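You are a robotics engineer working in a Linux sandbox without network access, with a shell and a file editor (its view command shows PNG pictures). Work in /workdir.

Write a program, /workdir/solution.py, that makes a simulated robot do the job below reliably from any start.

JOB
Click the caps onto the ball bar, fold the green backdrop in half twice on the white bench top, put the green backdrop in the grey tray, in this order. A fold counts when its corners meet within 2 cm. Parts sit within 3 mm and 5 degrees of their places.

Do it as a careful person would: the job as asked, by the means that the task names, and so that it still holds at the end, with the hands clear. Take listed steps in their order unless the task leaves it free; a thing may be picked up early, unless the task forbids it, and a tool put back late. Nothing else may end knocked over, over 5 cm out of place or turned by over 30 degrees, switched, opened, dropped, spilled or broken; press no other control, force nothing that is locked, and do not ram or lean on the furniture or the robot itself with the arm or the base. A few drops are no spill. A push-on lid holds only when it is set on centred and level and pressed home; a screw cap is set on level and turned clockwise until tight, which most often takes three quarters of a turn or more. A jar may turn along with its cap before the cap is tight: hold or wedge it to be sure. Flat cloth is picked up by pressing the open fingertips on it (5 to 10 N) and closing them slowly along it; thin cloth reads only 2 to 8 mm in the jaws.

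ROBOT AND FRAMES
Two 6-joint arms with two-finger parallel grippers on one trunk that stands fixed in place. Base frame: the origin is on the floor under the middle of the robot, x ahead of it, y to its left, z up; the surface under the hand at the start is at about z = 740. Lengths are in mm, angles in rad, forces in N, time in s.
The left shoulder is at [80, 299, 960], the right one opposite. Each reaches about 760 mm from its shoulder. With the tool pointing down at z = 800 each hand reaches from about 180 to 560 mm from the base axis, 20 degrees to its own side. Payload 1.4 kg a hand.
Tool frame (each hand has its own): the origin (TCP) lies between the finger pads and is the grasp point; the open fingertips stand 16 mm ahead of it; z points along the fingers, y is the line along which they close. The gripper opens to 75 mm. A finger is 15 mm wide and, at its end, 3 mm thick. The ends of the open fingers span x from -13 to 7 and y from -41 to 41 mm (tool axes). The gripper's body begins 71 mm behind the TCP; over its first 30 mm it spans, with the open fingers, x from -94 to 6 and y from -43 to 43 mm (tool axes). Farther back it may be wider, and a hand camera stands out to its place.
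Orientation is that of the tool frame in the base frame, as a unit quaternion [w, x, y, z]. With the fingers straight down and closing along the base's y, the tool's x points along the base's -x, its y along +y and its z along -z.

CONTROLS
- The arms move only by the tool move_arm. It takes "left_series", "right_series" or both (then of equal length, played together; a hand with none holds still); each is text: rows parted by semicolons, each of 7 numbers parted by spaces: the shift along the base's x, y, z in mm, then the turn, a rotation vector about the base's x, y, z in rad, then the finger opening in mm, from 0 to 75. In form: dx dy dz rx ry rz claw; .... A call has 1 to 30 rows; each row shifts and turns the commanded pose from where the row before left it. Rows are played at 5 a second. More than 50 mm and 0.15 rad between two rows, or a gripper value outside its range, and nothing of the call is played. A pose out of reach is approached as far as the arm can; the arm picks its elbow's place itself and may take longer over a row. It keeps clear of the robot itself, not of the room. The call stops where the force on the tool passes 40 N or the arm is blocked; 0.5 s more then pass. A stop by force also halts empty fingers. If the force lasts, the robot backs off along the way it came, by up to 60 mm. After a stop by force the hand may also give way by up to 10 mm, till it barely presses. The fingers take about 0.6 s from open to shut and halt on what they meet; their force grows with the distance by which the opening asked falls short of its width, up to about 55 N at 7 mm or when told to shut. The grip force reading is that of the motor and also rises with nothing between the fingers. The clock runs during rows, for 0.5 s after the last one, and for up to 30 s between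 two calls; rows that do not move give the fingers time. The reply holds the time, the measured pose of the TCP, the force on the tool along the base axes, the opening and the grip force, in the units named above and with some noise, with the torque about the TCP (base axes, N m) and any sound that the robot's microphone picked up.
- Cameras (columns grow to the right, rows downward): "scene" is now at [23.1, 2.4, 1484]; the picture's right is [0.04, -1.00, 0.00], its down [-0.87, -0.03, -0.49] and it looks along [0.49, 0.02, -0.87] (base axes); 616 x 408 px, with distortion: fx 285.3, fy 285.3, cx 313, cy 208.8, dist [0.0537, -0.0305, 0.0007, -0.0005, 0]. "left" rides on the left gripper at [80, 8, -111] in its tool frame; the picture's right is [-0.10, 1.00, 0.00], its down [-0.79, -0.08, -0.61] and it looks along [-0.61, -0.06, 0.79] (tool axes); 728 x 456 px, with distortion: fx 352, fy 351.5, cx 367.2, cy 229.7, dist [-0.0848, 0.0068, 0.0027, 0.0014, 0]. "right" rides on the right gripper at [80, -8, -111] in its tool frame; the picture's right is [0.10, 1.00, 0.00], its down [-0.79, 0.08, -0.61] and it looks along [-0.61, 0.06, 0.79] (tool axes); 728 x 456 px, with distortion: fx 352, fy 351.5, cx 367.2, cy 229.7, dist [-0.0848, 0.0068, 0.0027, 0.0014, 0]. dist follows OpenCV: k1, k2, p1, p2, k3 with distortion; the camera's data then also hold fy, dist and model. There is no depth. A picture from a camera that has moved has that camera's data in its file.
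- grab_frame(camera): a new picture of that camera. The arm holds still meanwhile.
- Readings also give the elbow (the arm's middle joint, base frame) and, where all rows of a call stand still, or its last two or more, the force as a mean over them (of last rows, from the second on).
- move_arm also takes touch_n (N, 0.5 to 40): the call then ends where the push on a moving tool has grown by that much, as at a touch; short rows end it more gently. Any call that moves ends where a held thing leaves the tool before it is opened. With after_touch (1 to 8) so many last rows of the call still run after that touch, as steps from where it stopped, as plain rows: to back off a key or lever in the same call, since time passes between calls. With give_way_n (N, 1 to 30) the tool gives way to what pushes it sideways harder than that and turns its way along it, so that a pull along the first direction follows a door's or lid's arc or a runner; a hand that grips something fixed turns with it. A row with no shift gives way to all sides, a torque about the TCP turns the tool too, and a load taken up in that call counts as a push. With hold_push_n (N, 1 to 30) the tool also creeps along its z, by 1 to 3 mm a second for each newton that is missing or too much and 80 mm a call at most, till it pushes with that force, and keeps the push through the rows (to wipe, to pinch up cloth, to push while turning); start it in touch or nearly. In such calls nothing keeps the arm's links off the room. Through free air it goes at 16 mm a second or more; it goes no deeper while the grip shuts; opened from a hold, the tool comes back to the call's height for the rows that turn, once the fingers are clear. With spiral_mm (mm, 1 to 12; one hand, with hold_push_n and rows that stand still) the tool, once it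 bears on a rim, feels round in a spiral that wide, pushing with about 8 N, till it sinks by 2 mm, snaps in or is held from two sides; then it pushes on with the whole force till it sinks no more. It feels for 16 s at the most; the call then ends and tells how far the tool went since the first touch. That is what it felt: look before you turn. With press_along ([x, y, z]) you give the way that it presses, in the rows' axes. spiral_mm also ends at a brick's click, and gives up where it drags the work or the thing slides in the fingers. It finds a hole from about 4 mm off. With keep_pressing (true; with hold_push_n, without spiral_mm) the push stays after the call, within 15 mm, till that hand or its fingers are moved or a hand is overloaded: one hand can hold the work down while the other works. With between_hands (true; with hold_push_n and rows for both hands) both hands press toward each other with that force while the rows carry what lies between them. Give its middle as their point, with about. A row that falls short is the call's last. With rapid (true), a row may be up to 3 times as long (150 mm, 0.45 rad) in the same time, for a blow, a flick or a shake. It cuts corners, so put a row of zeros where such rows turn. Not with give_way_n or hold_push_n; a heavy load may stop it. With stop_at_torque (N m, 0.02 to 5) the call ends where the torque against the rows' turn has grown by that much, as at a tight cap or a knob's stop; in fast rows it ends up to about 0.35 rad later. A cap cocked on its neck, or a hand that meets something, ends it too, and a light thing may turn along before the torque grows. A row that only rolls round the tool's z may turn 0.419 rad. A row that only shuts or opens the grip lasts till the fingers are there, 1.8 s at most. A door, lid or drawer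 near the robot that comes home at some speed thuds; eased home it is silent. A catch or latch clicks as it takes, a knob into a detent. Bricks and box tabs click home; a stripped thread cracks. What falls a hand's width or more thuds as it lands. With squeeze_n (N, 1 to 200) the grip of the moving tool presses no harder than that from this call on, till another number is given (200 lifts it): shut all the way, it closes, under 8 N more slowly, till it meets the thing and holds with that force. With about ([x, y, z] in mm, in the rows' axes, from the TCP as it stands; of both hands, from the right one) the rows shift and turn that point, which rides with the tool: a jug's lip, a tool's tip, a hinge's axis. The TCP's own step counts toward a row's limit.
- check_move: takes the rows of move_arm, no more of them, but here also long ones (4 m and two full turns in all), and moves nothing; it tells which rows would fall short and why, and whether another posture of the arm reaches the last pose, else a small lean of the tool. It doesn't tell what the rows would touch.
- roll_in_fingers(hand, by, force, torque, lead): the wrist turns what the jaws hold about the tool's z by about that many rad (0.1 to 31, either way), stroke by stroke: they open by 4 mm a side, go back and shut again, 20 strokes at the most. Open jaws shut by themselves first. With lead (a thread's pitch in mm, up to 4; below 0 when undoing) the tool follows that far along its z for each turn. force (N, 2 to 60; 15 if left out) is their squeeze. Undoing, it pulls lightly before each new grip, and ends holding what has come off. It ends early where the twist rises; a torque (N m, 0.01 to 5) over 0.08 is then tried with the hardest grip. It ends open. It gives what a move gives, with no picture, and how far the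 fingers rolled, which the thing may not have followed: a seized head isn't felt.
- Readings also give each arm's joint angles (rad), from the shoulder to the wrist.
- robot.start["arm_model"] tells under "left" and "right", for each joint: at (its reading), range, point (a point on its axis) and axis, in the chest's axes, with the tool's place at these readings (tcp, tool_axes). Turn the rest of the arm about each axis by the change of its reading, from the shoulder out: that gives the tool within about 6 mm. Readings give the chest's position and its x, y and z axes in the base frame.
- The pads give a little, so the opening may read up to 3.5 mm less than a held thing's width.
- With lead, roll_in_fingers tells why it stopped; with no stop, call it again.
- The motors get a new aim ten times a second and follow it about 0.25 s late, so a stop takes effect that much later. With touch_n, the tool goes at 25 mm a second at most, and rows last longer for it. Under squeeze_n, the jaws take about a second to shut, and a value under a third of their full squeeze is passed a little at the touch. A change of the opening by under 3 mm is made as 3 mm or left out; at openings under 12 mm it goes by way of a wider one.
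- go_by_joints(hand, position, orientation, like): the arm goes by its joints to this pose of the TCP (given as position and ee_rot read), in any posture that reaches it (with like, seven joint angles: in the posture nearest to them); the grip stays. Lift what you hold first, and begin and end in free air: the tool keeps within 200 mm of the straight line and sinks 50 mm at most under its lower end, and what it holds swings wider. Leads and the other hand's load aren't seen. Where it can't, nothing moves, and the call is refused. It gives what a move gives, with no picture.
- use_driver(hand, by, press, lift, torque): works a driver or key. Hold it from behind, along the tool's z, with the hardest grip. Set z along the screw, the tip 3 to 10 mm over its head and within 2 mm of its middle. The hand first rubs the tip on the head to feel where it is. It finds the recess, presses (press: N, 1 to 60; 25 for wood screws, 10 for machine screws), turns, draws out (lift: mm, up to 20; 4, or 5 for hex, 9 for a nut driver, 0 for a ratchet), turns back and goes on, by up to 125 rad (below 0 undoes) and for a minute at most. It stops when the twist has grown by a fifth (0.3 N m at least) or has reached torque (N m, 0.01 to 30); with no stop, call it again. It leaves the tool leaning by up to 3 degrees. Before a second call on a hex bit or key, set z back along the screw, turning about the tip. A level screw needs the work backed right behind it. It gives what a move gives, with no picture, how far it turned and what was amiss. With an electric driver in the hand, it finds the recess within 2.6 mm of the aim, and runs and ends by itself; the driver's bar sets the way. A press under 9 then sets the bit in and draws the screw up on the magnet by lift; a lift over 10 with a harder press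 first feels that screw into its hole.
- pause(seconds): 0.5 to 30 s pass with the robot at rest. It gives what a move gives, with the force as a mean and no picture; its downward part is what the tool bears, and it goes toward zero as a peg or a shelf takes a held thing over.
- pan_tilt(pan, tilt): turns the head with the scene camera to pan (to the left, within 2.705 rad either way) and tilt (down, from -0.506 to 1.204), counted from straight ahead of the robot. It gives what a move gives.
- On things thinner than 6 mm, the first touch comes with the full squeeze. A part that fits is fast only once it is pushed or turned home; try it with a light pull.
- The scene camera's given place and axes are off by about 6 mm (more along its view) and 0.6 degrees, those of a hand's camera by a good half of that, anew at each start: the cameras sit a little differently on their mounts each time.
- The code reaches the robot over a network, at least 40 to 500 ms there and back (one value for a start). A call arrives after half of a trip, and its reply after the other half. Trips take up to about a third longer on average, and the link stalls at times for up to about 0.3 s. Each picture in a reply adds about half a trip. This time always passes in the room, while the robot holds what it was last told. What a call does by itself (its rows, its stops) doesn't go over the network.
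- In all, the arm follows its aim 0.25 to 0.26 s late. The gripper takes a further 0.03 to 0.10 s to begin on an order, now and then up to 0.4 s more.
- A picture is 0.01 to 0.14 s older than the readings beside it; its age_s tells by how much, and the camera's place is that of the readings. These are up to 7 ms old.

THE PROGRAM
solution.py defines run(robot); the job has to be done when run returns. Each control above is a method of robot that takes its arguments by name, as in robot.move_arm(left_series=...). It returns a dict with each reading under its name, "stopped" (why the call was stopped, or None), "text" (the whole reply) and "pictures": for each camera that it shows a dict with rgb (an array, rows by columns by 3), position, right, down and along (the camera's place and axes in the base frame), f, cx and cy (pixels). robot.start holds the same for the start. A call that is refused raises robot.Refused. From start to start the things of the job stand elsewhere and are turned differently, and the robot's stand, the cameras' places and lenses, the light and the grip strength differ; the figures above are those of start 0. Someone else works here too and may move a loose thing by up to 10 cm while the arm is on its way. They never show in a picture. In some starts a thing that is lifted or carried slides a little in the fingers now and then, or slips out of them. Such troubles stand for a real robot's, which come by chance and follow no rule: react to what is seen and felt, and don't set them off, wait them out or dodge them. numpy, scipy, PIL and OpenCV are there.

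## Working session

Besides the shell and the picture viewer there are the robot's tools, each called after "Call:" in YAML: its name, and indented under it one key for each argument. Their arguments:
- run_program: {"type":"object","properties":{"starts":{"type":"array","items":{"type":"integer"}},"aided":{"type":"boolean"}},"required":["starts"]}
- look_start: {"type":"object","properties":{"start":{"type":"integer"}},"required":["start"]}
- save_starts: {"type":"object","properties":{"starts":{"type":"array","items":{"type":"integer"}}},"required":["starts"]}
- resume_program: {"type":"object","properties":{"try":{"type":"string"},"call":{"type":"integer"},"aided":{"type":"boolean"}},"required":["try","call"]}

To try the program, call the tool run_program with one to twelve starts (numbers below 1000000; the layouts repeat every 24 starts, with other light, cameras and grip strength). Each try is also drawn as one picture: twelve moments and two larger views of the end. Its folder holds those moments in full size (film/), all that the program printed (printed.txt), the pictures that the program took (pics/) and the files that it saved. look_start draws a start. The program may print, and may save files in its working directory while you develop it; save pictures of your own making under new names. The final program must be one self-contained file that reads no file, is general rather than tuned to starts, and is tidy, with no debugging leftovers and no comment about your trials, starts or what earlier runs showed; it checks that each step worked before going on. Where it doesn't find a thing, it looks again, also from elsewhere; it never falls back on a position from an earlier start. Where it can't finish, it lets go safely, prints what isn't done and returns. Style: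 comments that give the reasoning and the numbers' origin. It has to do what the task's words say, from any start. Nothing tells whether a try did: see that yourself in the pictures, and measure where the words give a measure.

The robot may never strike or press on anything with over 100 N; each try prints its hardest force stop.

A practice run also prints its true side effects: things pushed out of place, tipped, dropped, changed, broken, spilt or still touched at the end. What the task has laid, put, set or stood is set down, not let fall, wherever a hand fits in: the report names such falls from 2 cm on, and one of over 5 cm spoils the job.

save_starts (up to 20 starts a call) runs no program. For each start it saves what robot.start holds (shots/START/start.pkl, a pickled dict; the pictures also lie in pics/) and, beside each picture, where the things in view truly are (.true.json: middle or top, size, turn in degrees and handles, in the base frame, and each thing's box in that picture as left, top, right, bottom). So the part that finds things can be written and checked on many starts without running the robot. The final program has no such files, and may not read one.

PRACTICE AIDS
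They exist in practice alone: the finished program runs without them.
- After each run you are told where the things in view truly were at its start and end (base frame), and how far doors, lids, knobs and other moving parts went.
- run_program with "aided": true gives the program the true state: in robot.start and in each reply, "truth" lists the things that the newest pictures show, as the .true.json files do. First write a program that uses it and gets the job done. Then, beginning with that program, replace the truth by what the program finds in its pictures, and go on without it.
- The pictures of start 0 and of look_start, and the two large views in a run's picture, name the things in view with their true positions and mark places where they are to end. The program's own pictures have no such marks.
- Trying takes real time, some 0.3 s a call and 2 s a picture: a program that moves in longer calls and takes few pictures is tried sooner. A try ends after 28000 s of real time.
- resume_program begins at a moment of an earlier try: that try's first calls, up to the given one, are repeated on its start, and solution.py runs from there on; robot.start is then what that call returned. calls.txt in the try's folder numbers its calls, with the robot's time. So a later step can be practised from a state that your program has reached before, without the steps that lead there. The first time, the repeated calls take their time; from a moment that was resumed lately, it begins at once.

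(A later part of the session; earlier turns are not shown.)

```bash
cd /workdir; cat src/a_base.py src/c_motion.py
```

```text
import cv2
import numpy as np
from scipy.spatial.transform import Rotation

# --------------------------------------------------------------------------------------
# Geometry. Lengths are in mm, angles in rad, and a pose is a pair (position, 3x3 axes).
# --------------------------------------------------------------------------------------

BENCH_Z = 740.0
UP = np.array([0.0, 0.0, 1.0])
SIDE = {"left": 1.0, "right": -1.0}
DEG = np.pi / 180


class Failure(Exception):
    """A step of the job cannot be finished."""


def unit(v):
    v = np.asarray(v, float)
    return v / (np.linalg.norm(v, axis=-1, keepdims=True) + 1e-12)


def turn(rotvec):
    return Rotation.from_rotvec(rotvec).as_matrix()


def turn_between(start, end):
    """The rotation vector, in base axes, that takes the axes `start` to `end`."""
    return Rotation.from_matrix(end @ start.T).as_rotvec()


def turn_about(axis, angle):
    c, s = np.cos(angle), np.sin(angle)
    i, j = (axis + 1) % 3, (axis + 2) % 3
    m = np.eye(3)
    m[i, i], m[i, j], m[j, i], m[j, j] = c, -s, s, c
    return m


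def level(angle):
    """The horizontal unit vector with this heading."""
    return np.array([np.cos(angle), np.sin(angle), 0.0])


def heading(v):
    return np.arctan2(v[1], v[0])


def tool_axes(yaw=0.0, lean=0.0, side=0.0):
    """Fingers down and closing along y, then leaned to the left, leaned forward and yawed."""
    return turn_about(2, yaw) @ turn_about(1, -lean) @ turn_about(0, side) @ np.diag([-1.0, 1, -1])


def shifted(pose, step):
    return pose[0] + step, pose[1]


def blend(a, b, t):
    return a[0] + t * (b[0] - a[0]), turn(t * turn_between(a[1], b[1])) @ a[1]


def cylinder(centre, axis, radius, length, count=40):
    """Points on the two end circles of a cylinder."""
    u = unit(np.cross(axis, [0.31, 0.52, 0.8]))
    a = np.linspace(0, 2 * np.pi, count, endpoint=False)[:, None]
    ring = centre + radius * (np.cos(a) * u + np.sin(a) * np.cross(axis, u))
    return np.vstack([ring + axis * length / 2, ring - axis * length / 2])


def grid(*values):
    """All combinations of the values, one to a row."""
    return np.stack(np.meshgrid(*values, indexing="ij"), -1).reshape(-1, len(values)).astype(float)


def slopes(function, x, step):
    """A function's value at x and its Jacobian by forward differences."""
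    value = function(x)
    return value, np.array([(function(x + d) - value) / h for d, h in zip(np.diag(step), step)]).T


# --------------------------------------------------------------------------------------
# Kinematics. The link lengths and joint ranges are those of robot.start["arm_model"];
# its third, fixed joint is left out.
# --------------------------------------------------------------------------------------

UPPER_ARM = 264.0
FOREARM = np.array([245.0, 0.0, 60.0])
WRIST_LINK = 74.0
HAND_LINK = np.array([44.0, 0.0, 166.3])  # wrist centre to TCP, in tool axes
FLANGE_TO_TOOL = np.array([[0, 0, 1.0], [0, 1, 0], [-1, 0, 0]])
JOINT_LOW = np.array([-2.583, -1.536, 0.035, -1.536, 0.035, -2.059])
JOINT_HIGH = np.array([3.019, 2.059, 3.054, 1.536, 3.107, 2.059])
JOINT_MIDDLE = np.array([0.0, 0.4, 1.5, 1.1, 1.57, 0.0])


def arm_root(hand):
    return np.array([60.0, 300.0 * SIDE[hand], 960.0])


def arm_chain(hand, q):
    """A point on each joint's axis, the axes, and the tool's pose."""
    s = SIDE[hand]
    r = turn_about(2, -s * q[0])
    across = r[:, 1]
    shoulder = arm_root(hand) + 20 * r[:, 0]
    r = r @ turn_about(1, q[1])
    elbow = shoulder + UPPER_ARM * r[:, 2]
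    r = r @ turn_about(1, q[2] - np.pi / 2)
    pitch = elbow + r @ FOREARM
    r = r @ turn_about(1, q[3])
    wrist = pitch + WRIST_LINK * r[:, 0]
    tool = r @ turn_about(2, s * (q[4] - np.pi / 2)) @ turn_about(0, -s * q[5]) @ FLANGE_TO_TOOL
    points = np.array([arm_root(hand), shoulder, elbow, pitch, wrist, wrist])
    axes = np.array([-s * UP, across, across, across, s * r[:, 2], -s * tool[:, 2]])
    return points, axes, (wrist + tool @ HAND_LINK, tool)


def forward(hand, q):
    return arm_chain(hand, q)[2]


def inverse(hand, position, axes):
    """Elbow-up joint angles for one pose or many, and the reach left over (mm)."""
    s = SIDE[hand]
    w = position - axes @ HAND_LINK - arm_root(hand)
    azimuth = np.arctan2(w[..., 1], w[..., 0])
    c, n = np.cos(azimuth)[..., None], np.sin(azimuth)[..., None]
    outward = c * axes[..., 0, :] + n * axes[..., 1, :]
    sideways = c * axes[..., 1, :] - n * axes[..., 0, :]
    yaw = np.arcsin(np.clip(sideways[..., 2], -1, 1))
    roll = np.arctan2(sideways[..., 0], sideways[..., 1])
    pitch = np.pi / 2 + np.arctan2(-outward[..., 2], -axes[..., 2, 2])
    u = np.hypot(w[..., 0], w[..., 1]) - 20 - WRIST_LINK * np.cos(pitch)
    v = w[..., 2] + WRIST_LINK * np.sin(pitch)
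    a, b = UPPER_ARM, np.linalg.norm(FOREARM)
    bend = np.arccos(np.clip((u * u + v * v - a * a - b * b) / (2 * a * b), -1, 1))
    shoulder = np.arctan2(u, v) - np.arctan2(b * np.sin(bend), a + b * np.cos(bend))
    elbow = bend + np.arctan2(FOREARM[2], FOREARM[0])
    q = [-s * azimuth, shoulder, elbow, pitch - shoulder - elbow + np.pi / 2, np.pi / 2 + s * yaw, -s * roll]
    return np.stack(q, -1), a + b - np.hypot(u, v)


# --------------------------------------------------------------------------------------
# Motion
# --------------------------------------------------------------------------------------

# A joint stops this far short of its command (measured in slow sweeps), so every
# command leads the wanted angle by that much in the direction of travel.
FRICTION_BAND = np.array([0.42, 1.2, 1.15, 1.15, 1.1, 0.72]) * DEG
STIFFNESS = np.array([80, 80, 80, 10, 10, 10]) * 1000.0  # N mm/rad, from pressing on the bench
ROW_SHIFT, ROW_TURN = 48.0, 0.145  # just inside move_arm's limits for a row
OPEN = 75.0


class Stopped(Exception):
    """A move was cut short by force, or fell short of its pose."""


class Arm:
    """One arm's readings, and what it was last told."""

    def __init__(self, hand, calibration, reply):
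        self.hand, self.calibration = hand, calibration
        self.read(reply)
        self.goal = self.q  # the motor angles wanted
        self.lead = np.zeros(6)  # the command's lead over them
        self.told = forward(hand, self.q)  # move_arm's rows count from this pose
        self.adrift = False  # True while `told` is only a guess
        self.opening = OPEN

    def read(self, reply):
        self.q = np.delete(np.array(reply[self.hand + "_joint angles"], float), 2)
        self.width = float(reply[self.hand + "_grip_width"])
        self.force = np.array(reply[self.hand + "_wrist_force"], float)

    @property
    def pull(self):
        """For each joint, from -1 to 1, which way its motor pulls."""
        return np.clip((self.goal + self.lead - self.q) / (0.65 * FRICTION_BAND), -1, 1)

    @property
    def pose(self):
        """Where the tool truly is."""
        return self.calibration.tool_pose(self.hand, self.q, self.pull)

    @property
    def target(self):
        """Where the tool is meant to be."""
        return self.calibration.tool_pose(self.hand, self.goal, np.clip(self.lead / FRICTION_BAND, -1, 1))

    def angles(self, pose):
        return self.calibration.motor_angles(self.hand, pose)[0]

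    def give(self, force):
        """How far the commands must lead the joints for the tool to push with this force."""
        points, axes, (tip, _) = arm_chain(self.hand, self.goal)
        return np.cross(axes, tip - points) @ force / STIFFNESS

    def rows_to(self, command, opening):
        """The rows that take the commanded pose to these joint angles."""
        pose = forward(self.hand, command)
        shift, spin = pose[0] - self.told[0], turn_between(self.told[1], pose[1])
        self.told, self.opening = pose, opening
        return np.r_[shift, spin, opening]

    def step_to(self, q, opening, extra=0.0):
        """The row for one step of a path; `extra` is added to the command, to push."""
        self.lead = np.clip(self.lead + 8 * (q - self.goal), -FRICTION_BAND, FRICTION_BAND)
        self.goal = q
        return self.rows_to(q + self.lead + extra, opening)


class Rig:
    """Moves the arms in true coordinates and takes calibrated pictures."""

    def __init__(self, robot):
        self.robot = robot
        self.calibration = Calibration()
        self.arms = {hand: Arm(hand, self.calibration, robot.start) for hand in SIDE}
        self.reply = robot.start

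    def note(self, reply):
        self.reply = reply
        for arm in self.arms.values():
            arm.read(reply)
        return reply

    def play(self, rows, **options):
        """Plays {hand: rows} together, splitting rows that are too long for move_arm."""
        count = max(len(series) for series in rows.values())
        table = np.array([list(series) + [np.r_[np.zeros(6), series[-1][6]]] * (count - len(series))
                          for series in rows.values()])
        size = np.maximum(np.linalg.norm(table[..., :3], axis=2) / ROW_SHIFT,
                          np.linalg.norm(table[..., 3:6], axis=2) / ROW_TURN)
        parts = np.maximum(np.ceil(size.max(0)), 1).astype(int)
        table[..., :6] /= parts[:, None]
        table = np.repeat(table, parts, axis=1)
        for first in range(0, table.shape[1], 30):
            series = {hand + "_series": "; ".join(" ".join(f"{v:.5f}" for v in row) for row in part[first:first + 30])
                      for hand, part in zip(rows, table)}
            self.note(self.robot.move_arm(**series, **options))
            if self.reply["stopped"] or "out of reach" in self.reply["text"]:
                # The robot has changed the commanded pose to about where the arm got to.
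                for arm in (self.arms[hand] for hand in rows):
                    arm.lead = arm.lead * ("now the measured one" not in self.reply["text"])
                    arm.goal, arm.told, arm.adrift = arm.q, forward(arm.hand, arm.q + arm.lead), True
                raise Stopped(self.reply["stopped"] or "a pose was out of reach")

    def anchor(self, hand):
        """Makes the commanded pose known again; go_by_joints is the one absolute command."""
        arm = self.arms[hand]
        if arm.adrift:
            position, axes = forward(hand, arm.q)
            try:
                reply = self.robot.go_by_joints(
                    hand=hand, position=position.tolist(), like=np.insert(arm.q, 2, 0).tolist(),
                    orientation=np.roll(Rotation.from_matrix(axes).as_quat(), 1).tolist())
            except self.robot.Refused:
                return
            arm.goal, arm.lead, arm.told, arm.adrift = arm.q, np.zeros(6), (position, axes), bool(reply["stopped"])
            self.note(reply)

    def follow(self, paths, opening=None, **options):
        """Follows {hand: motor angles for each row}."""
        self.play({hand: [self.arms[hand].step_to(q, self.arms[hand].opening if opening is None else opening)
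                          for q in path] for hand, path in paths.items()}, **options)

    def line_path(self, hand, poses, step, start=None):
        """Motor angles along straight lines through these poses, `step` mm to a row."""
        arm, path = self.arms[hand], []
        here = arm.target if start is None else start
        for pose in poses:
            size = max(np.linalg.norm(pose[0] - here[0]), 300 * np.linalg.norm(turn_between(here[1], pose[1])))
            count = int(size / step) + 1
            path += [arm.angles(blend(here, pose, (k + 1) / count)) for k in range(count)]
            here = pose
        return path

    def line(self, hand, *poses, step=25.0, opening=None, **options):
        path = self.line_path(hand, poses, step)
        self.follow({hand: path + path[-1:]}, opening, **options)

    def joint_path(self, start, end):
        count = int(np.max(np.abs(end - start) / [0.07, 0.08, 0.08, 0.1, 0.12, 0.12])) + 1
        return list(np.linspace(start, end, count + 1)[1:])

    def swing(self, goals, opening=None):
        """Moves in joint space to {hand: motor angles}."""
        for hand in goals:
            self.anchor(hand)
        self.follow({hand: self.joint_path(self.arms[hand].goal, q) + [q] for hand, q in goals.items()}, opening)

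    def settle(self, hand, pose=None, within=0.8, tries=4):
        """Trims each joint's command until the tool is at the pose. Gives the miss in mm."""
        arm = self.arms[hand]
        pose = arm.target if pose is None else pose
        for attempt in range(tries + 1):
            now = arm.pose
            miss = max(np.linalg.norm(pose[0] - now[0]), 80 * np.linalg.norm(turn_between(now[1], pose[1])))
            if miss < within or attempt == tries:
                return miss
            goal = self.calibration.motor_angles(hand, pose, arm.pull)[0]
            error, held = goal - arm.q, arm.goal + arm.lead - arm.q
            # A joint that has to go on is pulled that much harder; one that has to
            # go back must first cross its friction band.
            onward = error * held > 0.6 * FRICTION_BAND * np.abs(error)
            lead = np.where(onward, held, 0.9 * FRICTION_BAND * np.sign(error))
            lead = np.where(np.abs(error) < 0.06 * DEG, held - error, lead)
            arm.goal, arm.lead = goal, np.clip(lead, -1.8 * FRICTION_BAND, 1.8 * FRICTION_BAND)
            self.play({hand: [arm.rows_to(arm.goal + arm.lead, arm.opening), np.r_[np.zeros(6), arm.opening]]})

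    def grip(self, openings, rows=3, **options):
        for hand, opening in openings.items():
            self.arms[hand].opening = opening
        self.play({hand: [np.r_[np.zeros(6), opening]] * rows for hand, opening in openings.items()}, **options)

    def as_view(self, camera, picture):
        view = View(camera, picture)
        if camera in SIDE:
            arm = self.arms[camera]
            offset, facing = nominal_mount(camera)
            axes = view.read_pose[1] @ facing.T  # the camera's data have more digits than the readings
            view.q, view.pull = inverse(camera, view.read_pose[0] - axes @ offset, axes)[0], arm.pull
            view.hidden = view.cover(gripper_parts(arm.width), self.calibration.mount[camera], 4)
        view.pose = self.calibration.camera_pose(view)
        return view

    def look(self, camera):
        reply = self.robot.grab_frame(camera=camera)
        view = self.as_view(camera, reply["pictures"][camera])
        view.truth = reply.get("truth")  #DEV
        return view
```

```bash
cd /workdir; cat src/b_vision.py
```

```text
# --------------------------------------------------------------------------------------
# Pictures
# --------------------------------------------------------------------------------------

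# Straight pieces of the open left gripper's outline, clockwise as its camera sees them:
# start and end in tool axes, triangulated from pictures of the open and shut fingers.
# The right gripper is its mirror image.
FINGER_OUTLINE = np.array([
    [-38.6, -60.5, -60.6, 6.3, -60.2, -60.9], [7.2, -60.4, -51.3, 7.1, -44.5, -13.1],
    [7.2, -43.1, -8.6, 7.0, -39.4, 13.4], [6.7, -38.9, 15.4, 6.6, -37.0, 14.6],
    [-9.7, -38.4, 17.1, -54.5, -40.1, -38.1], [0.1, -19.1, -68.7, 0.1, 0.9, -68.7],
    [7.1, 7.9, -62.1, 6.2, 25.2, -61.6], [-38.8, 38.0, -29.1, -2.3, 35.8, 10.3],
    [6.8, 37.4, 14.6, 7.1, 38.8, 14.7], [7.1, 39.5, 12.6, 7.1, 43.4, -8.7],
    [7.2, 44.3, -12.9, 7.4, 58.3, -46.6], [6.9, 59.6, -51.2, 6.7, 59.8, -65.5],
    [3.6, 61.2, -67.4, -33.0, 61.1, -67.4]]).reshape(-1, 2, 3)
# A finger is a tapering plate. For some z: the x of its back edge and its thickness.
# Its front edge is at x = 7 throughout.
FINGER_SECTIONS = [(16, -7, 3), (6, -17, 4.5), (-6, -28, 6), (-20, -41, 10), (-32, -53, 15),
                   (-42, -66, 19), (-52, -94, 24), (-70, -94, 24)]
BLUR_SHRINK = 0.5  # px by which glare from the white bench eats into a dark or red outline


def gripper_parts(opening):
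    """Convex pieces, in tool axes, that cover what a hand camera sees of its own gripper."""
    parts = [grid((-60, 6), (-62, 62), (-68, -100))]
    for s in (1, -1):
        for pair in ((0, 2), (2, 5), (5, 7)):
            sections = [FINGER_SECTIONS[i] for i in pair]
            parts.append(np.vstack([grid((max(x, -66), 7.5), s * (opening / 2 + np.array([0, t])), [z])
                                    for z, x, t in sections]))
        parts.append(grid((-30, 7), s * (opening / 2 + np.array([-36, 25])), (-61, -76)))
    return parts


def grown(mask, pixels):
    disc = cv2.getStructuringElement(cv2.MORPH_ELLIPSE, (2 * pixels + 1,) * 2)
    return cv2.dilate(mask.astype(np.uint8), disc) > 0


class View:
    """One picture with its lens model and the best estimate of the camera's pose."""

    def __init__(self, camera, picture):
        self.camera = camera
        self.rgb = np.asarray(picture["rgb"])
        self.focal = np.array([picture["f"], picture.get("fy", picture["f"])], float)
        self.centre = np.array([picture["cx"], picture["cy"]], float)
        self.dist = np.array(picture.get("dist", np.zeros(5)), float)
        u, _, v = np.linalg.svd(np.array([picture[k] for k in ("right", "down", "along")], float).T)
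        self.read_pose = (np.array(picture["position"], float), u @ v)
        self.pose = self.read_pose
        self.hidden = np.zeros(self.rgb.shape[:2], bool)
        r, g, b = cv2.split(cv2.GaussianBlur(self.rgb.astype(np.float32) / 255, (0, 0), 0.8))
        # Each field is high inside the kind of thing it is named for.
        self.field = {"red": r - np.maximum(g, b), "green": g - np.maximum(r, b),
                      "dark": -np.maximum(r, np.maximum(g, b)), "white": np.minimum(r, np.minimum(g, b))}
        # Ratios do not change with the light; the 0.1 keeps grain in black things out.
        self.red = self.field["red"] > 0.3 * (r + 0.1)
        self.green = self.field["green"] > 0.14 * (g + 0.1)

    def flat(self, points, pose=None):
        """Undistorted image coordinates (x / z, y / z) of points in space."""
        position, axes = self.pose if pose is None else pose
        local = (points - position) @ axes
        return local[..., :2] / np.maximum(local[..., 2:], 1.0)

    def distort(self, flat):
        k1, k2, p1, p2, k3 = self.dist
        x, y = np.moveaxis(flat, -1, 0)
        r = np.minimum(x * x + y * y, 2.0)  # the polynomial folds back outside the picture
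        gain = 1 + r * (k1 + r * (k2 + r * k3))
        skew = np.minimum(1, 2.0 / (x * x + y * y + 1e-9))
        bent = np.stack([x * gain + skew * (2 * p1 * x * y + p2 * (3 * x * x + y * y)),
                         y * gain + skew * (2 * p2 * x * y + p1 * (x * x + 3 * y * y))], -1)
        return np.clip(bent * self.focal + self.centre, -5000, 5000)

    def pixels(self, points, pose=None):
        return self.distort(self.flat(points, pose))

    def on_plane(self, pixels, z):
        """Where the rays through these pixels meet the level z."""
        pixels = np.asarray(pixels, float)
        flat = (pixels - self.centre) / self.focal
        for _ in range(8):
            flat = flat + (pixels - self.distort(flat)) / self.focal
        ray = np.concatenate([flat, np.ones_like(flat[..., :1])], -1) @ self.pose[1].T
        return self.pose[0] + ray * (z - self.pose[0][2]) / np.minimum(ray[..., 2:], -0.02)

    @staticmethod
    def sample(image, pixels, outside):
        """The image's values at the nearest pixels."""
        x, y = np.moveaxis(np.rint(pixels).astype(int), -1, 0)
        inside = (x >= 0) & (y >= 0) & (x < image.shape[1]) & (y < image.shape[0])
        return np.where(inside, image[y * inside, x * inside], outside)

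    def sees(self, points):
        return ~self.sample(self.hidden, self.pixels(points), True)

    def cover(self, bodies, pose=None, grow=0):
        """The mask of the pixels that these convex bodies (clouds of points) cover."""
        mask = np.zeros(self.hidden.shape, np.uint8)
        for body in bodies:
            rim = self.outline(body, pose, gap=6, whole=True)[1]
            if len(rim):
                cv2.fillPoly(mask, [np.rint(rim).astype(np.int32)], 1)
        return grown(mask, grow)

    def outline(self, body, pose=None, gap=4, whole=False):
        """Points along a convex body's silhouette, with their pixels and outward normals."""
        pose = self.pose if pose is None else pose
        depth = (body - pose[0]) @ pose[1][:, 2]
        body, depth = body[depth > 10], depth[depth > 10]
        if len(body) < 3:
            return np.zeros((0, 3)), np.zeros((0, 2)), np.zeros((0, 2))
        flat = self.flat(body, pose)
        hull = cv2.convexHull(flat.astype(np.float32), returnPoints=False)[:, 0]
        a, b = hull, np.roll(hull, -1)
        run = np.r_[0, np.cumsum(np.linalg.norm(flat[b] - flat[a], axis=1))]
        spots = np.linspace(0, run[-1], int(min(run[-1] * self.focal[0] / gap, 500)) + 8, endpoint=False)
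        if whole:
            spots = np.union1d(spots, run[:-1])
        k = np.clip(np.searchsorted(run, spots, "right") - 1, 0, len(a) - 1)
        a, b, t = a[k], b[k], (spots - run[k]) / (run[k + 1] - run[k] + 1e-12)
        t = t * depth[a] / (t * depth[a] + (1 - t) * depth[b])
        points = body[a] + t[:, None] * (body[b] - body[a])
        here = self.flat(points, pose)
        pixels = self.distort(here)
        tangent = unit(self.distort(here + 1e-3 * unit(flat[b] - flat[a])) - pixels)
        return points, pixels, tangent[:, ::-1] * [1, -1]

    def find_edges(self, kind, pixels, normals, reach, hidden):
        """The steepest fall of a field along each normal: its pixel, and the fall over 2 px."""
        if not len(pixels):
            return pixels, np.zeros(0)
        steps = np.arange(-reach - 1.5, reach + 1.6, 0.5)
        spots = (pixels[:, None] + steps[:, None] * normals[:, None]).astype(np.float32)
        profile = cv2.remap(self.field[kind], spots[..., 0], spots[..., 1], cv2.INTER_LINEAR,
                            borderMode=cv2.BORDER_REPLICATE)
        blind = self.sample(hidden, spots, True)
        fall = np.where(blind[:, :-4] | blind[:, 4:], 0, profile[:, :-4] - profile[:, 4:])
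        k, rows = fall[:, 1:-1].argmax(1) + 1, np.arange(len(fall))
        before, peak, after = fall[rows, k - 1], fall[rows, k], fall[rows, k + 1]
        is_peak = (np.minimum(before, after) > 0) & (peak >= np.maximum(before, after))
        offset = steps[k + 2] + is_peak * 0.25 * (before - after) / np.minimum(before - 2 * peak + after, -1e-6)
        return pixels + offset[:, None] * normals, peak * is_peak


def robust_step(misfit, x, prior, step, scale, noise=1.5):
    """Gauss-Newton steps on pixel misfits with Cauchy weights, with a zero-mean prior on x.

    `prior` is an information matrix. Neighbouring edge points err together, hence a noise
    of 1.5 px although each is found to 0.3 px. Gives x, its information and the misfits.
    """
    for _ in range(3):
        r, jacobian = slopes(misfit, x, step)
        weighted = jacobian.T / (1 + (r / scale) ** 2) / noise ** 2
        information = weighted @ jacobian + prior
        x = x - np.linalg.solve(information, weighted @ r + prior @ x)
    return x, information, misfit(x)


def nudged(pose, x):
    """A pose shifted by x[:3] and turned by x[3:6], both along its parent's axes."""
    return pose[0] + x[:3], turn(x[3:6]) @ pose[1]


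POSE_STEP = np.array([0.1] * 3 + [3e-4] * 3)


def nominal_mount(hand):
    """A hand camera's pose in tool axes as the robot reports it."""
    s = SIDE[hand]
    along = unit([-0.6094, -0.0597 * s, 0.7906])
    right = unit(np.cross([-0.7869, -0.0771 * s, -0.6123], along))
    return np.array([80.5, 7.7 * s, -110.8]), np.c_[right, np.cross(along, right), along]


def fit_mount(view):
    """The camera's true pose in tool axes, from the outline of the fully open fingers."""
    s, nominal = SIDE[view.camera], nominal_mount(view.camera)
    ends = FINGER_OUTLINE * [1, s, 1]
    counts = np.clip(np.linalg.norm(ends[:, 1] - ends[:, 0], axis=1) / 4, 3, 14).astype(int)
    points = np.vstack([np.linspace(a, b, n) for (a, b), n in zip(ends, counts)])
    pixels = view.pixels(points, nominal)
    ahead = view.pixels(points + 0.01 * np.repeat(ends[:, 1] - ends[:, 0], counts, 0), nominal)
    normals = s * unit(ahead - pixels)[:, ::-1] * [1, -1]
    # The mount is some mm off, up to 30 px on the fingers: search before fitting.
    shifts = grid(*[np.arange(-9, 9.1, 1.0)] * 3)
    trial = view.pixels(points - shifts[:, None], nominal)
    contrast = sum(w * view.sample(view.field["dark"], trial - w * 4 * normals, -0.5) for w in (1, -1))
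    x = np.r_[shifts[np.clip(contrast, -0.25, 0.25).sum(1).argmax()], 0, 0, 0]
    prior = np.diag(1 / np.array([2.5] * 3 + [0.3 * DEG] * 3) ** 2)
    for reach in (6, 4, 2, 2):
        found, strength = view.find_edges("dark", view.pixels(points, nudged(nominal, x)), normals, reach,
                                          np.zeros_like(view.hidden))

        def misfit(y):
            return (((view.pixels(points, nudged(nominal, y)) - found) * normals).sum(1) + 0.65)[strength > 0.06]

        x, _, r = robust_step(misfit, x, prior, POSE_STEP, reach / 3, noise=0.7)
    return nudged(nominal, x), np.sum(np.abs(r) < 1) / len(points)


# --------------------------------------------------------------------------------------
# The ball bar and the caps, with sizes measured in calibrated pictures
# --------------------------------------------------------------------------------------

BAR_LENGTH, BAR_WIDTH, BAR_TOP = 260.0, 44.0, BENCH_Z + 17.5
BALL_SPOTS, BALL_RADIUS, BALL_Z = (-105.0, -35.0, 35.0, 105.0), 15.0, BENCH_Z + 46.5
COLLAR_RADIUS, COLLAR_TOP = 16.0, BENCH_Z + 24.0  # the bright disc at the foot of each stem
CAP_RADIUS, CAP_LENGTH = 19.0, 50.0
SEATED_Z = BAR_TOP + CAP_LENGTH / 2


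def bar_points(bar, local):
    """Points given along the bar, across it and by height, for a bar pose (x, y, heading)."""
    return np.asarray(local, float) @ turn_about(2, bar[2]).T + [bar[0], bar[1], 0]


def cap_body(centre, axis):
    """A cap's silhouette shape; both of its ends have a small bevel."""
    return np.vstack([cylinder(centre, axis, CAP_RADIUS, CAP_LENGTH - 2.5),
                      cylinder(centre, axis, CAP_RADIUS - 1.2, CAP_LENGTH - 0.5)])


def bar_bodies(bar, eye, capped):
    """(kind, points) for the convex parts of the bar that a camera at `eye` can see."""
    slab = np.vstack([grid((-a, a), (-b, b), (BENCH_Z, BAR_TOP))
                      for a, b in ((BAR_LENGTH / 2, BAR_WIDTH / 2 - 2), (BAR_LENGTH / 2 - 2, BAR_WIDTH / 2))])
    bodies = [("dark", bar_points(bar, slab))]
    for k, along in enumerate(BALL_SPOTS):
        ball, collar, seat = bar_points(bar, [[along, 0, z] for z in (BALL_Z, COLLAR_TOP - 3, SEATED_Z)])
        if k in capped:
            bodies.append(("red", cap_body(seat, UP)))
            continue
        sight = ball - eye
        near = BALL_RADIUS ** 2 / (sight @ sight)
        bodies.append(("white", cylinder(ball - near * sight, unit(sight), BALL_RADIUS * np.sqrt(1 - near), 0)))
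        bodies.append(("collar", cylinder(collar, UP, COLLAR_RADIUS, 6)))
    return bodies


def search_bar(view, poses):
    """How well each bar pose fits: dark between the balls, bright balls, bright bench around."""
    dark = [[x, y, BAR_TOP] for x in (-126, -70, 0, 70, 126) for y in (-15, 15)]
    dark += [[x, y, BAR_TOP - 4] for x in (-105, -35, 35, 105) for y in (-20, 20)]
    around = [[x, y, BENCH_Z + 8] for x in (-110, -70, 0, 70, 110) for y in (-38, 38)]
    around += [[x, y, BENCH_Z + 8] for x in (-146, 146) for y in (-12, 12)]
    c, s = np.cos(poses[:, 2:]), np.sin(poses[:, 2:])
    value = -view.field["dark"] / np.percentile(-view.field["dark"], 80)
    brightness = np.where(view.red, 1, np.clip((value - 0.35) / 0.35, 0, 1))
    brightness = np.where(view.hidden, 0.5, brightness)
    score = 0
    for local, sign in ((dark, -1), (around, 1), ([[x, 0, BALL_Z] for x in BALL_SPOTS], 1)):
        x, y, z = np.array(local, float).T
        points = np.stack([poses[:, :1] + c * x - s * y, poses[:, 1:2] + s * x + c * y, 0 * c + z], -1)
        score = score + sign * (2 * view.sample(brightness, view.pixels(points), 0.5) - 1).mean(1) / 3
    return score


# --------------------------------------------------------------------------------------
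# The cloth
# --------------------------------------------------------------------------------------

CLOTH_Z = BENCH_Z + 1.0


def raised(points, z=CLOTH_Z):
    points = np.asarray(points, float)[..., :2]
    return np.concatenate([points, np.full_like(points[..., :1], z)], -1)


def fit_line(points, scale):
    """A robust line through 2D points: a point on it, its direction and the share that fits."""
    middle, along = np.median(points, 0), unit(np.median(points[len(points) // 2:], 0) - np.median(points[:len(points) // 2], 0))
    for width in (3 * scale, scale, scale):
        weight = 1 / (1 + ((points - middle) @ [-along[1], along[0]] / width) ** 2)
        middle = weight @ points / weight.sum()
        along = np.linalg.svd((points - middle) * np.sqrt(weight)[:, None], full_matrices=False)[2][0]
    return middle, along, np.mean(np.abs((points - middle) @ [-along[1], along[0]]) < scale)


def find_corner(view, corners, k, doubt, z=CLOTH_Z, span=70.0):
    """Where corner k of a flat green polygon shows, from its two edges; None if it does not."""
    corners = raised(corners, z)
    corner, ways = corners[k], [unit(corners[(k + d) % 4] - corners[k]) for d in (1, -1)]
    pixel_size = np.linalg.norm(corner - view.pose[0]) / view.focal[0]
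    for reach in (np.clip(doubt / pixel_size, 3, 40), 3):
        lines = []
        for way, other in (ways, ways[::-1]):
            points = corner + np.linspace(max(6, 2.5 * pixel_size), span, 20)[:, None] * way
            pixels = view.pixels(points)
            normals = unit(view.pixels(points + way) - pixels)[:, ::-1] * [1, -1]
            normals *= -np.sign(((view.pixels(points + other) - pixels) * normals).sum(1))[:, None]
            found, strength = view.find_edges("green", pixels, normals, reach, view.hidden)
            good = (strength > 0.035) & view.sample(view.green, found - 3 * normals, False) \
                & (view.sample(view.field["white"], found + 3 * normals, 0) > 0.3)  # bench, not arm, beyond it
            if good.sum() < 9 or not good[:8].any():
                return None
            middle, along, share = fit_line(view.on_plane(found[good], z)[:, :2], 0.4 + 0.5 * pixel_size)
            if (share < 0.7 and reach == 3) or abs(along @ way[:2]) < 0.95:
                return None
            lines.append((middle, along * np.sign(along @ way[:2])))
        (a, u), (b, v) = lines
        corner, ways = raised(a + u * np.linalg.solve(np.c_[u, -v], b - a)[0], z), [raised(u, 0), raised(v, 0)]
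    return corner


# --------------------------------------------------------------------------------------
# Self-calibration
# --------------------------------------------------------------------------------------

class Calibration:
    """A Kalman filter over the errors of the readings and the places of fixed landmarks.

    A joint's true angle is its reading plus an offset (up to 4 degrees), a share of its
    travel, and play that depends on which way the motor pulls. Each picture of the bar, or
    of the cloth's corners, measures the camera's true pose and so corrects these.
    """

    ARM_SPREAD = np.r_[[2.5 * DEG] * 6, [0.6 * DEG] * 6, [0.08 * DEG] * 6, 1.0, 1.0, 2.0]
    USUAL_PLAY = np.array([-0.2, -0.09, -0.02, -0.1, -0.1, -0.07]) * DEG
    INDEX = {"left": np.arange(21), "right": np.arange(21, 42), "scene": np.arange(42, 48),
             "bar": np.arange(48, 51), "cloth": np.arange(51, 59)}
    VIEW_SPREAD = np.array([0.5] * 3 + [0.15 * DEG] * 3)  # what the model leaves unexplained

    def __init__(self):
        spread = np.r_[self.ARM_SPREAD, self.ARM_SPREAD, [5.0] * 3, [0.6 * DEG] * 3, np.ones(11)]
        self.x = np.zeros(len(spread))
        self.cov = np.diag(spread ** 2)
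        self.mount = {hand: nominal_mount(hand) for hand in SIDE}

    @property
    def bar(self):
        return self.x[self.INDEX["bar"]]

    @property
    def cloth(self):
        return self.x[self.INDEX["cloth"]].reshape(4, 2)

    def set_landmark(self, name, value, spread):
        i = self.INDEX[name]
        self.x[i] = np.ravel(value)
        self.cov[i, :] = self.cov[:, i] = 0
        self.cov[i, i] = np.square(spread)

    def joint_error(self, hand, q, pull, x=None):
        e = (self.x if x is None else x)[self.INDEX[hand]]
        return e[:6] + e[6:12] * (q - JOINT_MIDDLE) + (e[12:18] + self.USUAL_PLAY) * pull

    def tool_pose(self, hand, q, pull, x=None):
        position, axes = forward(hand, q + self.joint_error(hand, q, pull, x))
        return position + axes @ (self.x if x is None else x)[self.INDEX[hand][18:]], axes

    def motor_angles(self, hand, pose, pull=0.0):
        """The readings at which the tool truly has this pose, and the reach left over."""
        q, spare = inverse(hand, pose[0] - pose[1] @ self.x[self.INDEX[hand][18:]], pose[1])
        return q - self.joint_error(hand, q - self.joint_error(hand, q, pull), pull), spare

    def camera_pose(self, view, x=None):
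        if view.camera == "scene":
            e = (self.x if x is None else x)[self.INDEX["scene"]]
            position, axes = view.read_pose
            return position + axes @ e[:3], axes @ turn(e[3:])
        position, axes = self.tool_pose(view.camera, view.q, view.pull, x)
        offset, facing = self.mount[view.camera]
        return position + axes @ offset, axes @ facing

    def local_problem(self, view, landmark):
        """The view's unknowns are its camera's pose and one landmark: their slopes and spread."""
        pose = self.camera_pose(view)
        used = np.r_[self.INDEX[view.camera], self.INDEX[landmark]]

        def local(values):
            x = self.x.copy()
            x[used] = values
            position, axes = self.camera_pose(view, x)
            return np.r_[position, turn_between(pose[1], axes), x[self.INDEX[landmark]]]

        link = np.zeros((6 + len(self.INDEX[landmark]), len(self.x)))
        link[:, used] = slopes(local, self.x[used], np.full(len(used), 1e-4))[1]
        spread = link @ self.cov @ link.T
        spread[:6, :6] += np.diag(self.VIEW_SPREAD ** 2)
        return pose, link, np.linalg.inv(spread)

    def absorb(self, link, prior, step, information):
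        """Carries the solution of a view's local problem over to the whole state."""
        gain = self.cov @ link.T @ prior
        self.x = self.x + gain @ step
        self.cov = self.cov - gain @ (np.linalg.inv(prior) - np.linalg.inv(information)) @ gain.T
        self.cov = (self.cov + self.cov.T) / 2

    def see_bar(self, view, capped=(), unsure=()):
        """Fits the bar's outlines in a view and learns from them. True if they fitted.

        `capped` are the balls with a seated cap; what stands at those in `unsure` is ignored.
        """
        pose, link, prior = self.local_problem(view, "bar")
        bar = self.bar
        ignored = view.hidden | view.cover([cylinder(bar_points(bar, [BALL_SPOTS[k], 0, BALL_Z + 5]), UP, 27, 70)
                                            for k in unsure], pose)
        not_red = ignored | grown(view.red, 2)

        def edges(x, reach):
            camera, place = nudged(pose, x), bar + x[6:]
            bodies = bar_bodies(place, camera[0], capped)
            covers = [view.cover([body], camera, 2) for _, body in bodies]
            ranges = [np.linalg.norm(body.mean(0) - camera[0]) for _, body in bodies]
            rows = []
            for i, (kind, body) in enumerate(bodies):
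                if kind == "collar":
                    continue
                points, pixels, normals = view.outline(body, camera)
                keep = ~view.sample(ignored if kind == "red" else not_red, pixels, True)
                for j, (other, _) in enumerate(bodies):
                    if j not in (0, i) and (i == 0 or other == "collar" or ranges[j] < ranges[i]):
                        keep &= ~view.sample(covers[j], pixels, False)
                if kind == "white":  # a ball stands out only against the dark bar
                    keep &= view.sample(covers[0], pixels + 5 * normals, False)
                points, pixels, normals = points[keep], pixels[keep], normals[keep]
                found, strength = view.find_edges(kind, pixels, normals, reach, ignored if kind == "red" else not_red)
                local = (points - [place[0], place[1], 0]) @ turn_about(2, place[2])
                rows.append(np.c_[local, found, normals, strength, np.full(len(found), BLUR_SHRINK * (kind != "white")),
                                  np.full(len(found), kind == "red")])
            return np.vstack(rows)

        # Start from the picture shift, within what is still uncertain, that meets most edges.
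        rows = edges(np.zeros(9), 1)
        if len(rows) < 30:
            return False
        spread = np.linalg.inv(prior)
        middle = rows[:, :3].mean(0)
        _, move = slopes(lambda x: view.pixels(bar_points(bar + x[6:], middle), nudged(pose, x)), np.zeros(9),
                         np.r_[POSE_STEP, 0.1, 0.1, 3e-4])
        doubt = move @ spread @ move.T
        span = np.clip(3 * np.sqrt(np.diag(doubt)), 4, 70)
        shifts = grid(*[np.arange(-s, s + 1, 2.0) for s in span])
        spots = view.pixels(bar_points(bar, rows[:, :3]), pose) + shifts[:, None]
        sign = np.where(rows[:, 8] > 0, 1, -1)
        fall = 0
        for side in (1, -1):
            probe = spots - 3.5 * side * rows[:, 5:7]
            value = np.where(rows[:, 9] > 0, view.sample(view.field["red"], probe, np.nan),
                             sign * view.sample(view.field["dark"], probe, np.nan))
            fall = fall + side * np.where(view.sample(view.hidden, probe, True), np.nan, value)
        best = shifts[np.clip(np.nan_to_num(fall), -0.3, 0.3).sum(1).argmax()]
        x = spread @ move.T @ np.linalg.solve(doubt + np.eye(2), best)

        for reach in (9, 6, 4, 2, 2):
            rows = edges(x, reach)
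            expected, rows = len(rows), rows[rows[:, 7] > 0.08]
            if len(rows) < 25:
                return False

            def misfit(y):
                gap = view.pixels(bar_points(bar + y[6:], rows[:, :3]), nudged(pose, y)) - rows[:, 3:5]
                return (gap * rows[:, 5:7]).sum(1) - rows[:, 8]

            x, information, r = robust_step(misfit, x, prior, np.r_[POSE_STEP, 0.1, 0.1, 3e-4], reach / 3)
        view.bar_fit = (np.sum(np.abs(r) < 1.2) / expected, x @ prior @ x, expected)  #DEV
        if np.sum(np.abs(r) < 1.2) < 0.6 * expected or x @ prior @ x > 80:
            return False
        self.absorb(link, prior, x, information)
        view.pose = nudged(pose, x)
        return True

    def see_cloth(self, view):
        """Learns from the corners of the cloth while it lies open. Gives how many were used."""
        pose, link, prior = self.local_problem(view, "cloth")
        view.pose, corners, step = pose, self.cloth, np.r_[POSE_STEP, np.full(8, 0.1)]
        spread, seen = np.linalg.inv(prior), {}

        def pixels(x):
            return view.pixels(raised(corners + x[6:].reshape(4, 2)), nudged(pose, x))

        move = slopes(lambda x: pixels(x).ravel(), np.zeros(14), step)[1].reshape(4, 2, -1)
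        sizes = np.linalg.norm(raised(corners) - pose[0], axis=1) / view.focal[0]
        for k in range(4):
            doubt = 3 * np.sqrt(np.trace(move[k] @ spread @ move[k].T)) * sizes[k]
            found = find_corner(view, corners, k, doubt + 3)
            if found is not None:
                seen[k] = view.pixels(found)
        if not seen:
            return 0
        keys = list(seen)
        noise = np.hypot(0.5, 0.7 / sizes[keys])[:, None]  # px; the cloth's own corner is good to 0.7 mm

        def misfit(x):
            return ((pixels(x)[keys] - list(seen.values())) / noise).ravel()

        x, information, r = robust_step(misfit, np.zeros(14), prior, step, np.inf, noise=1.0)
        view.cloth_fit = (len(keys), x @ prior @ x + r @ r)  #DEV
        if x @ prior @ x + r @ r > 12 + 5 * len(keys):
            return 0
        self.absorb(link, prior, x, information)
        view.pose = nudged(pose, x)
        return len(keys)
```

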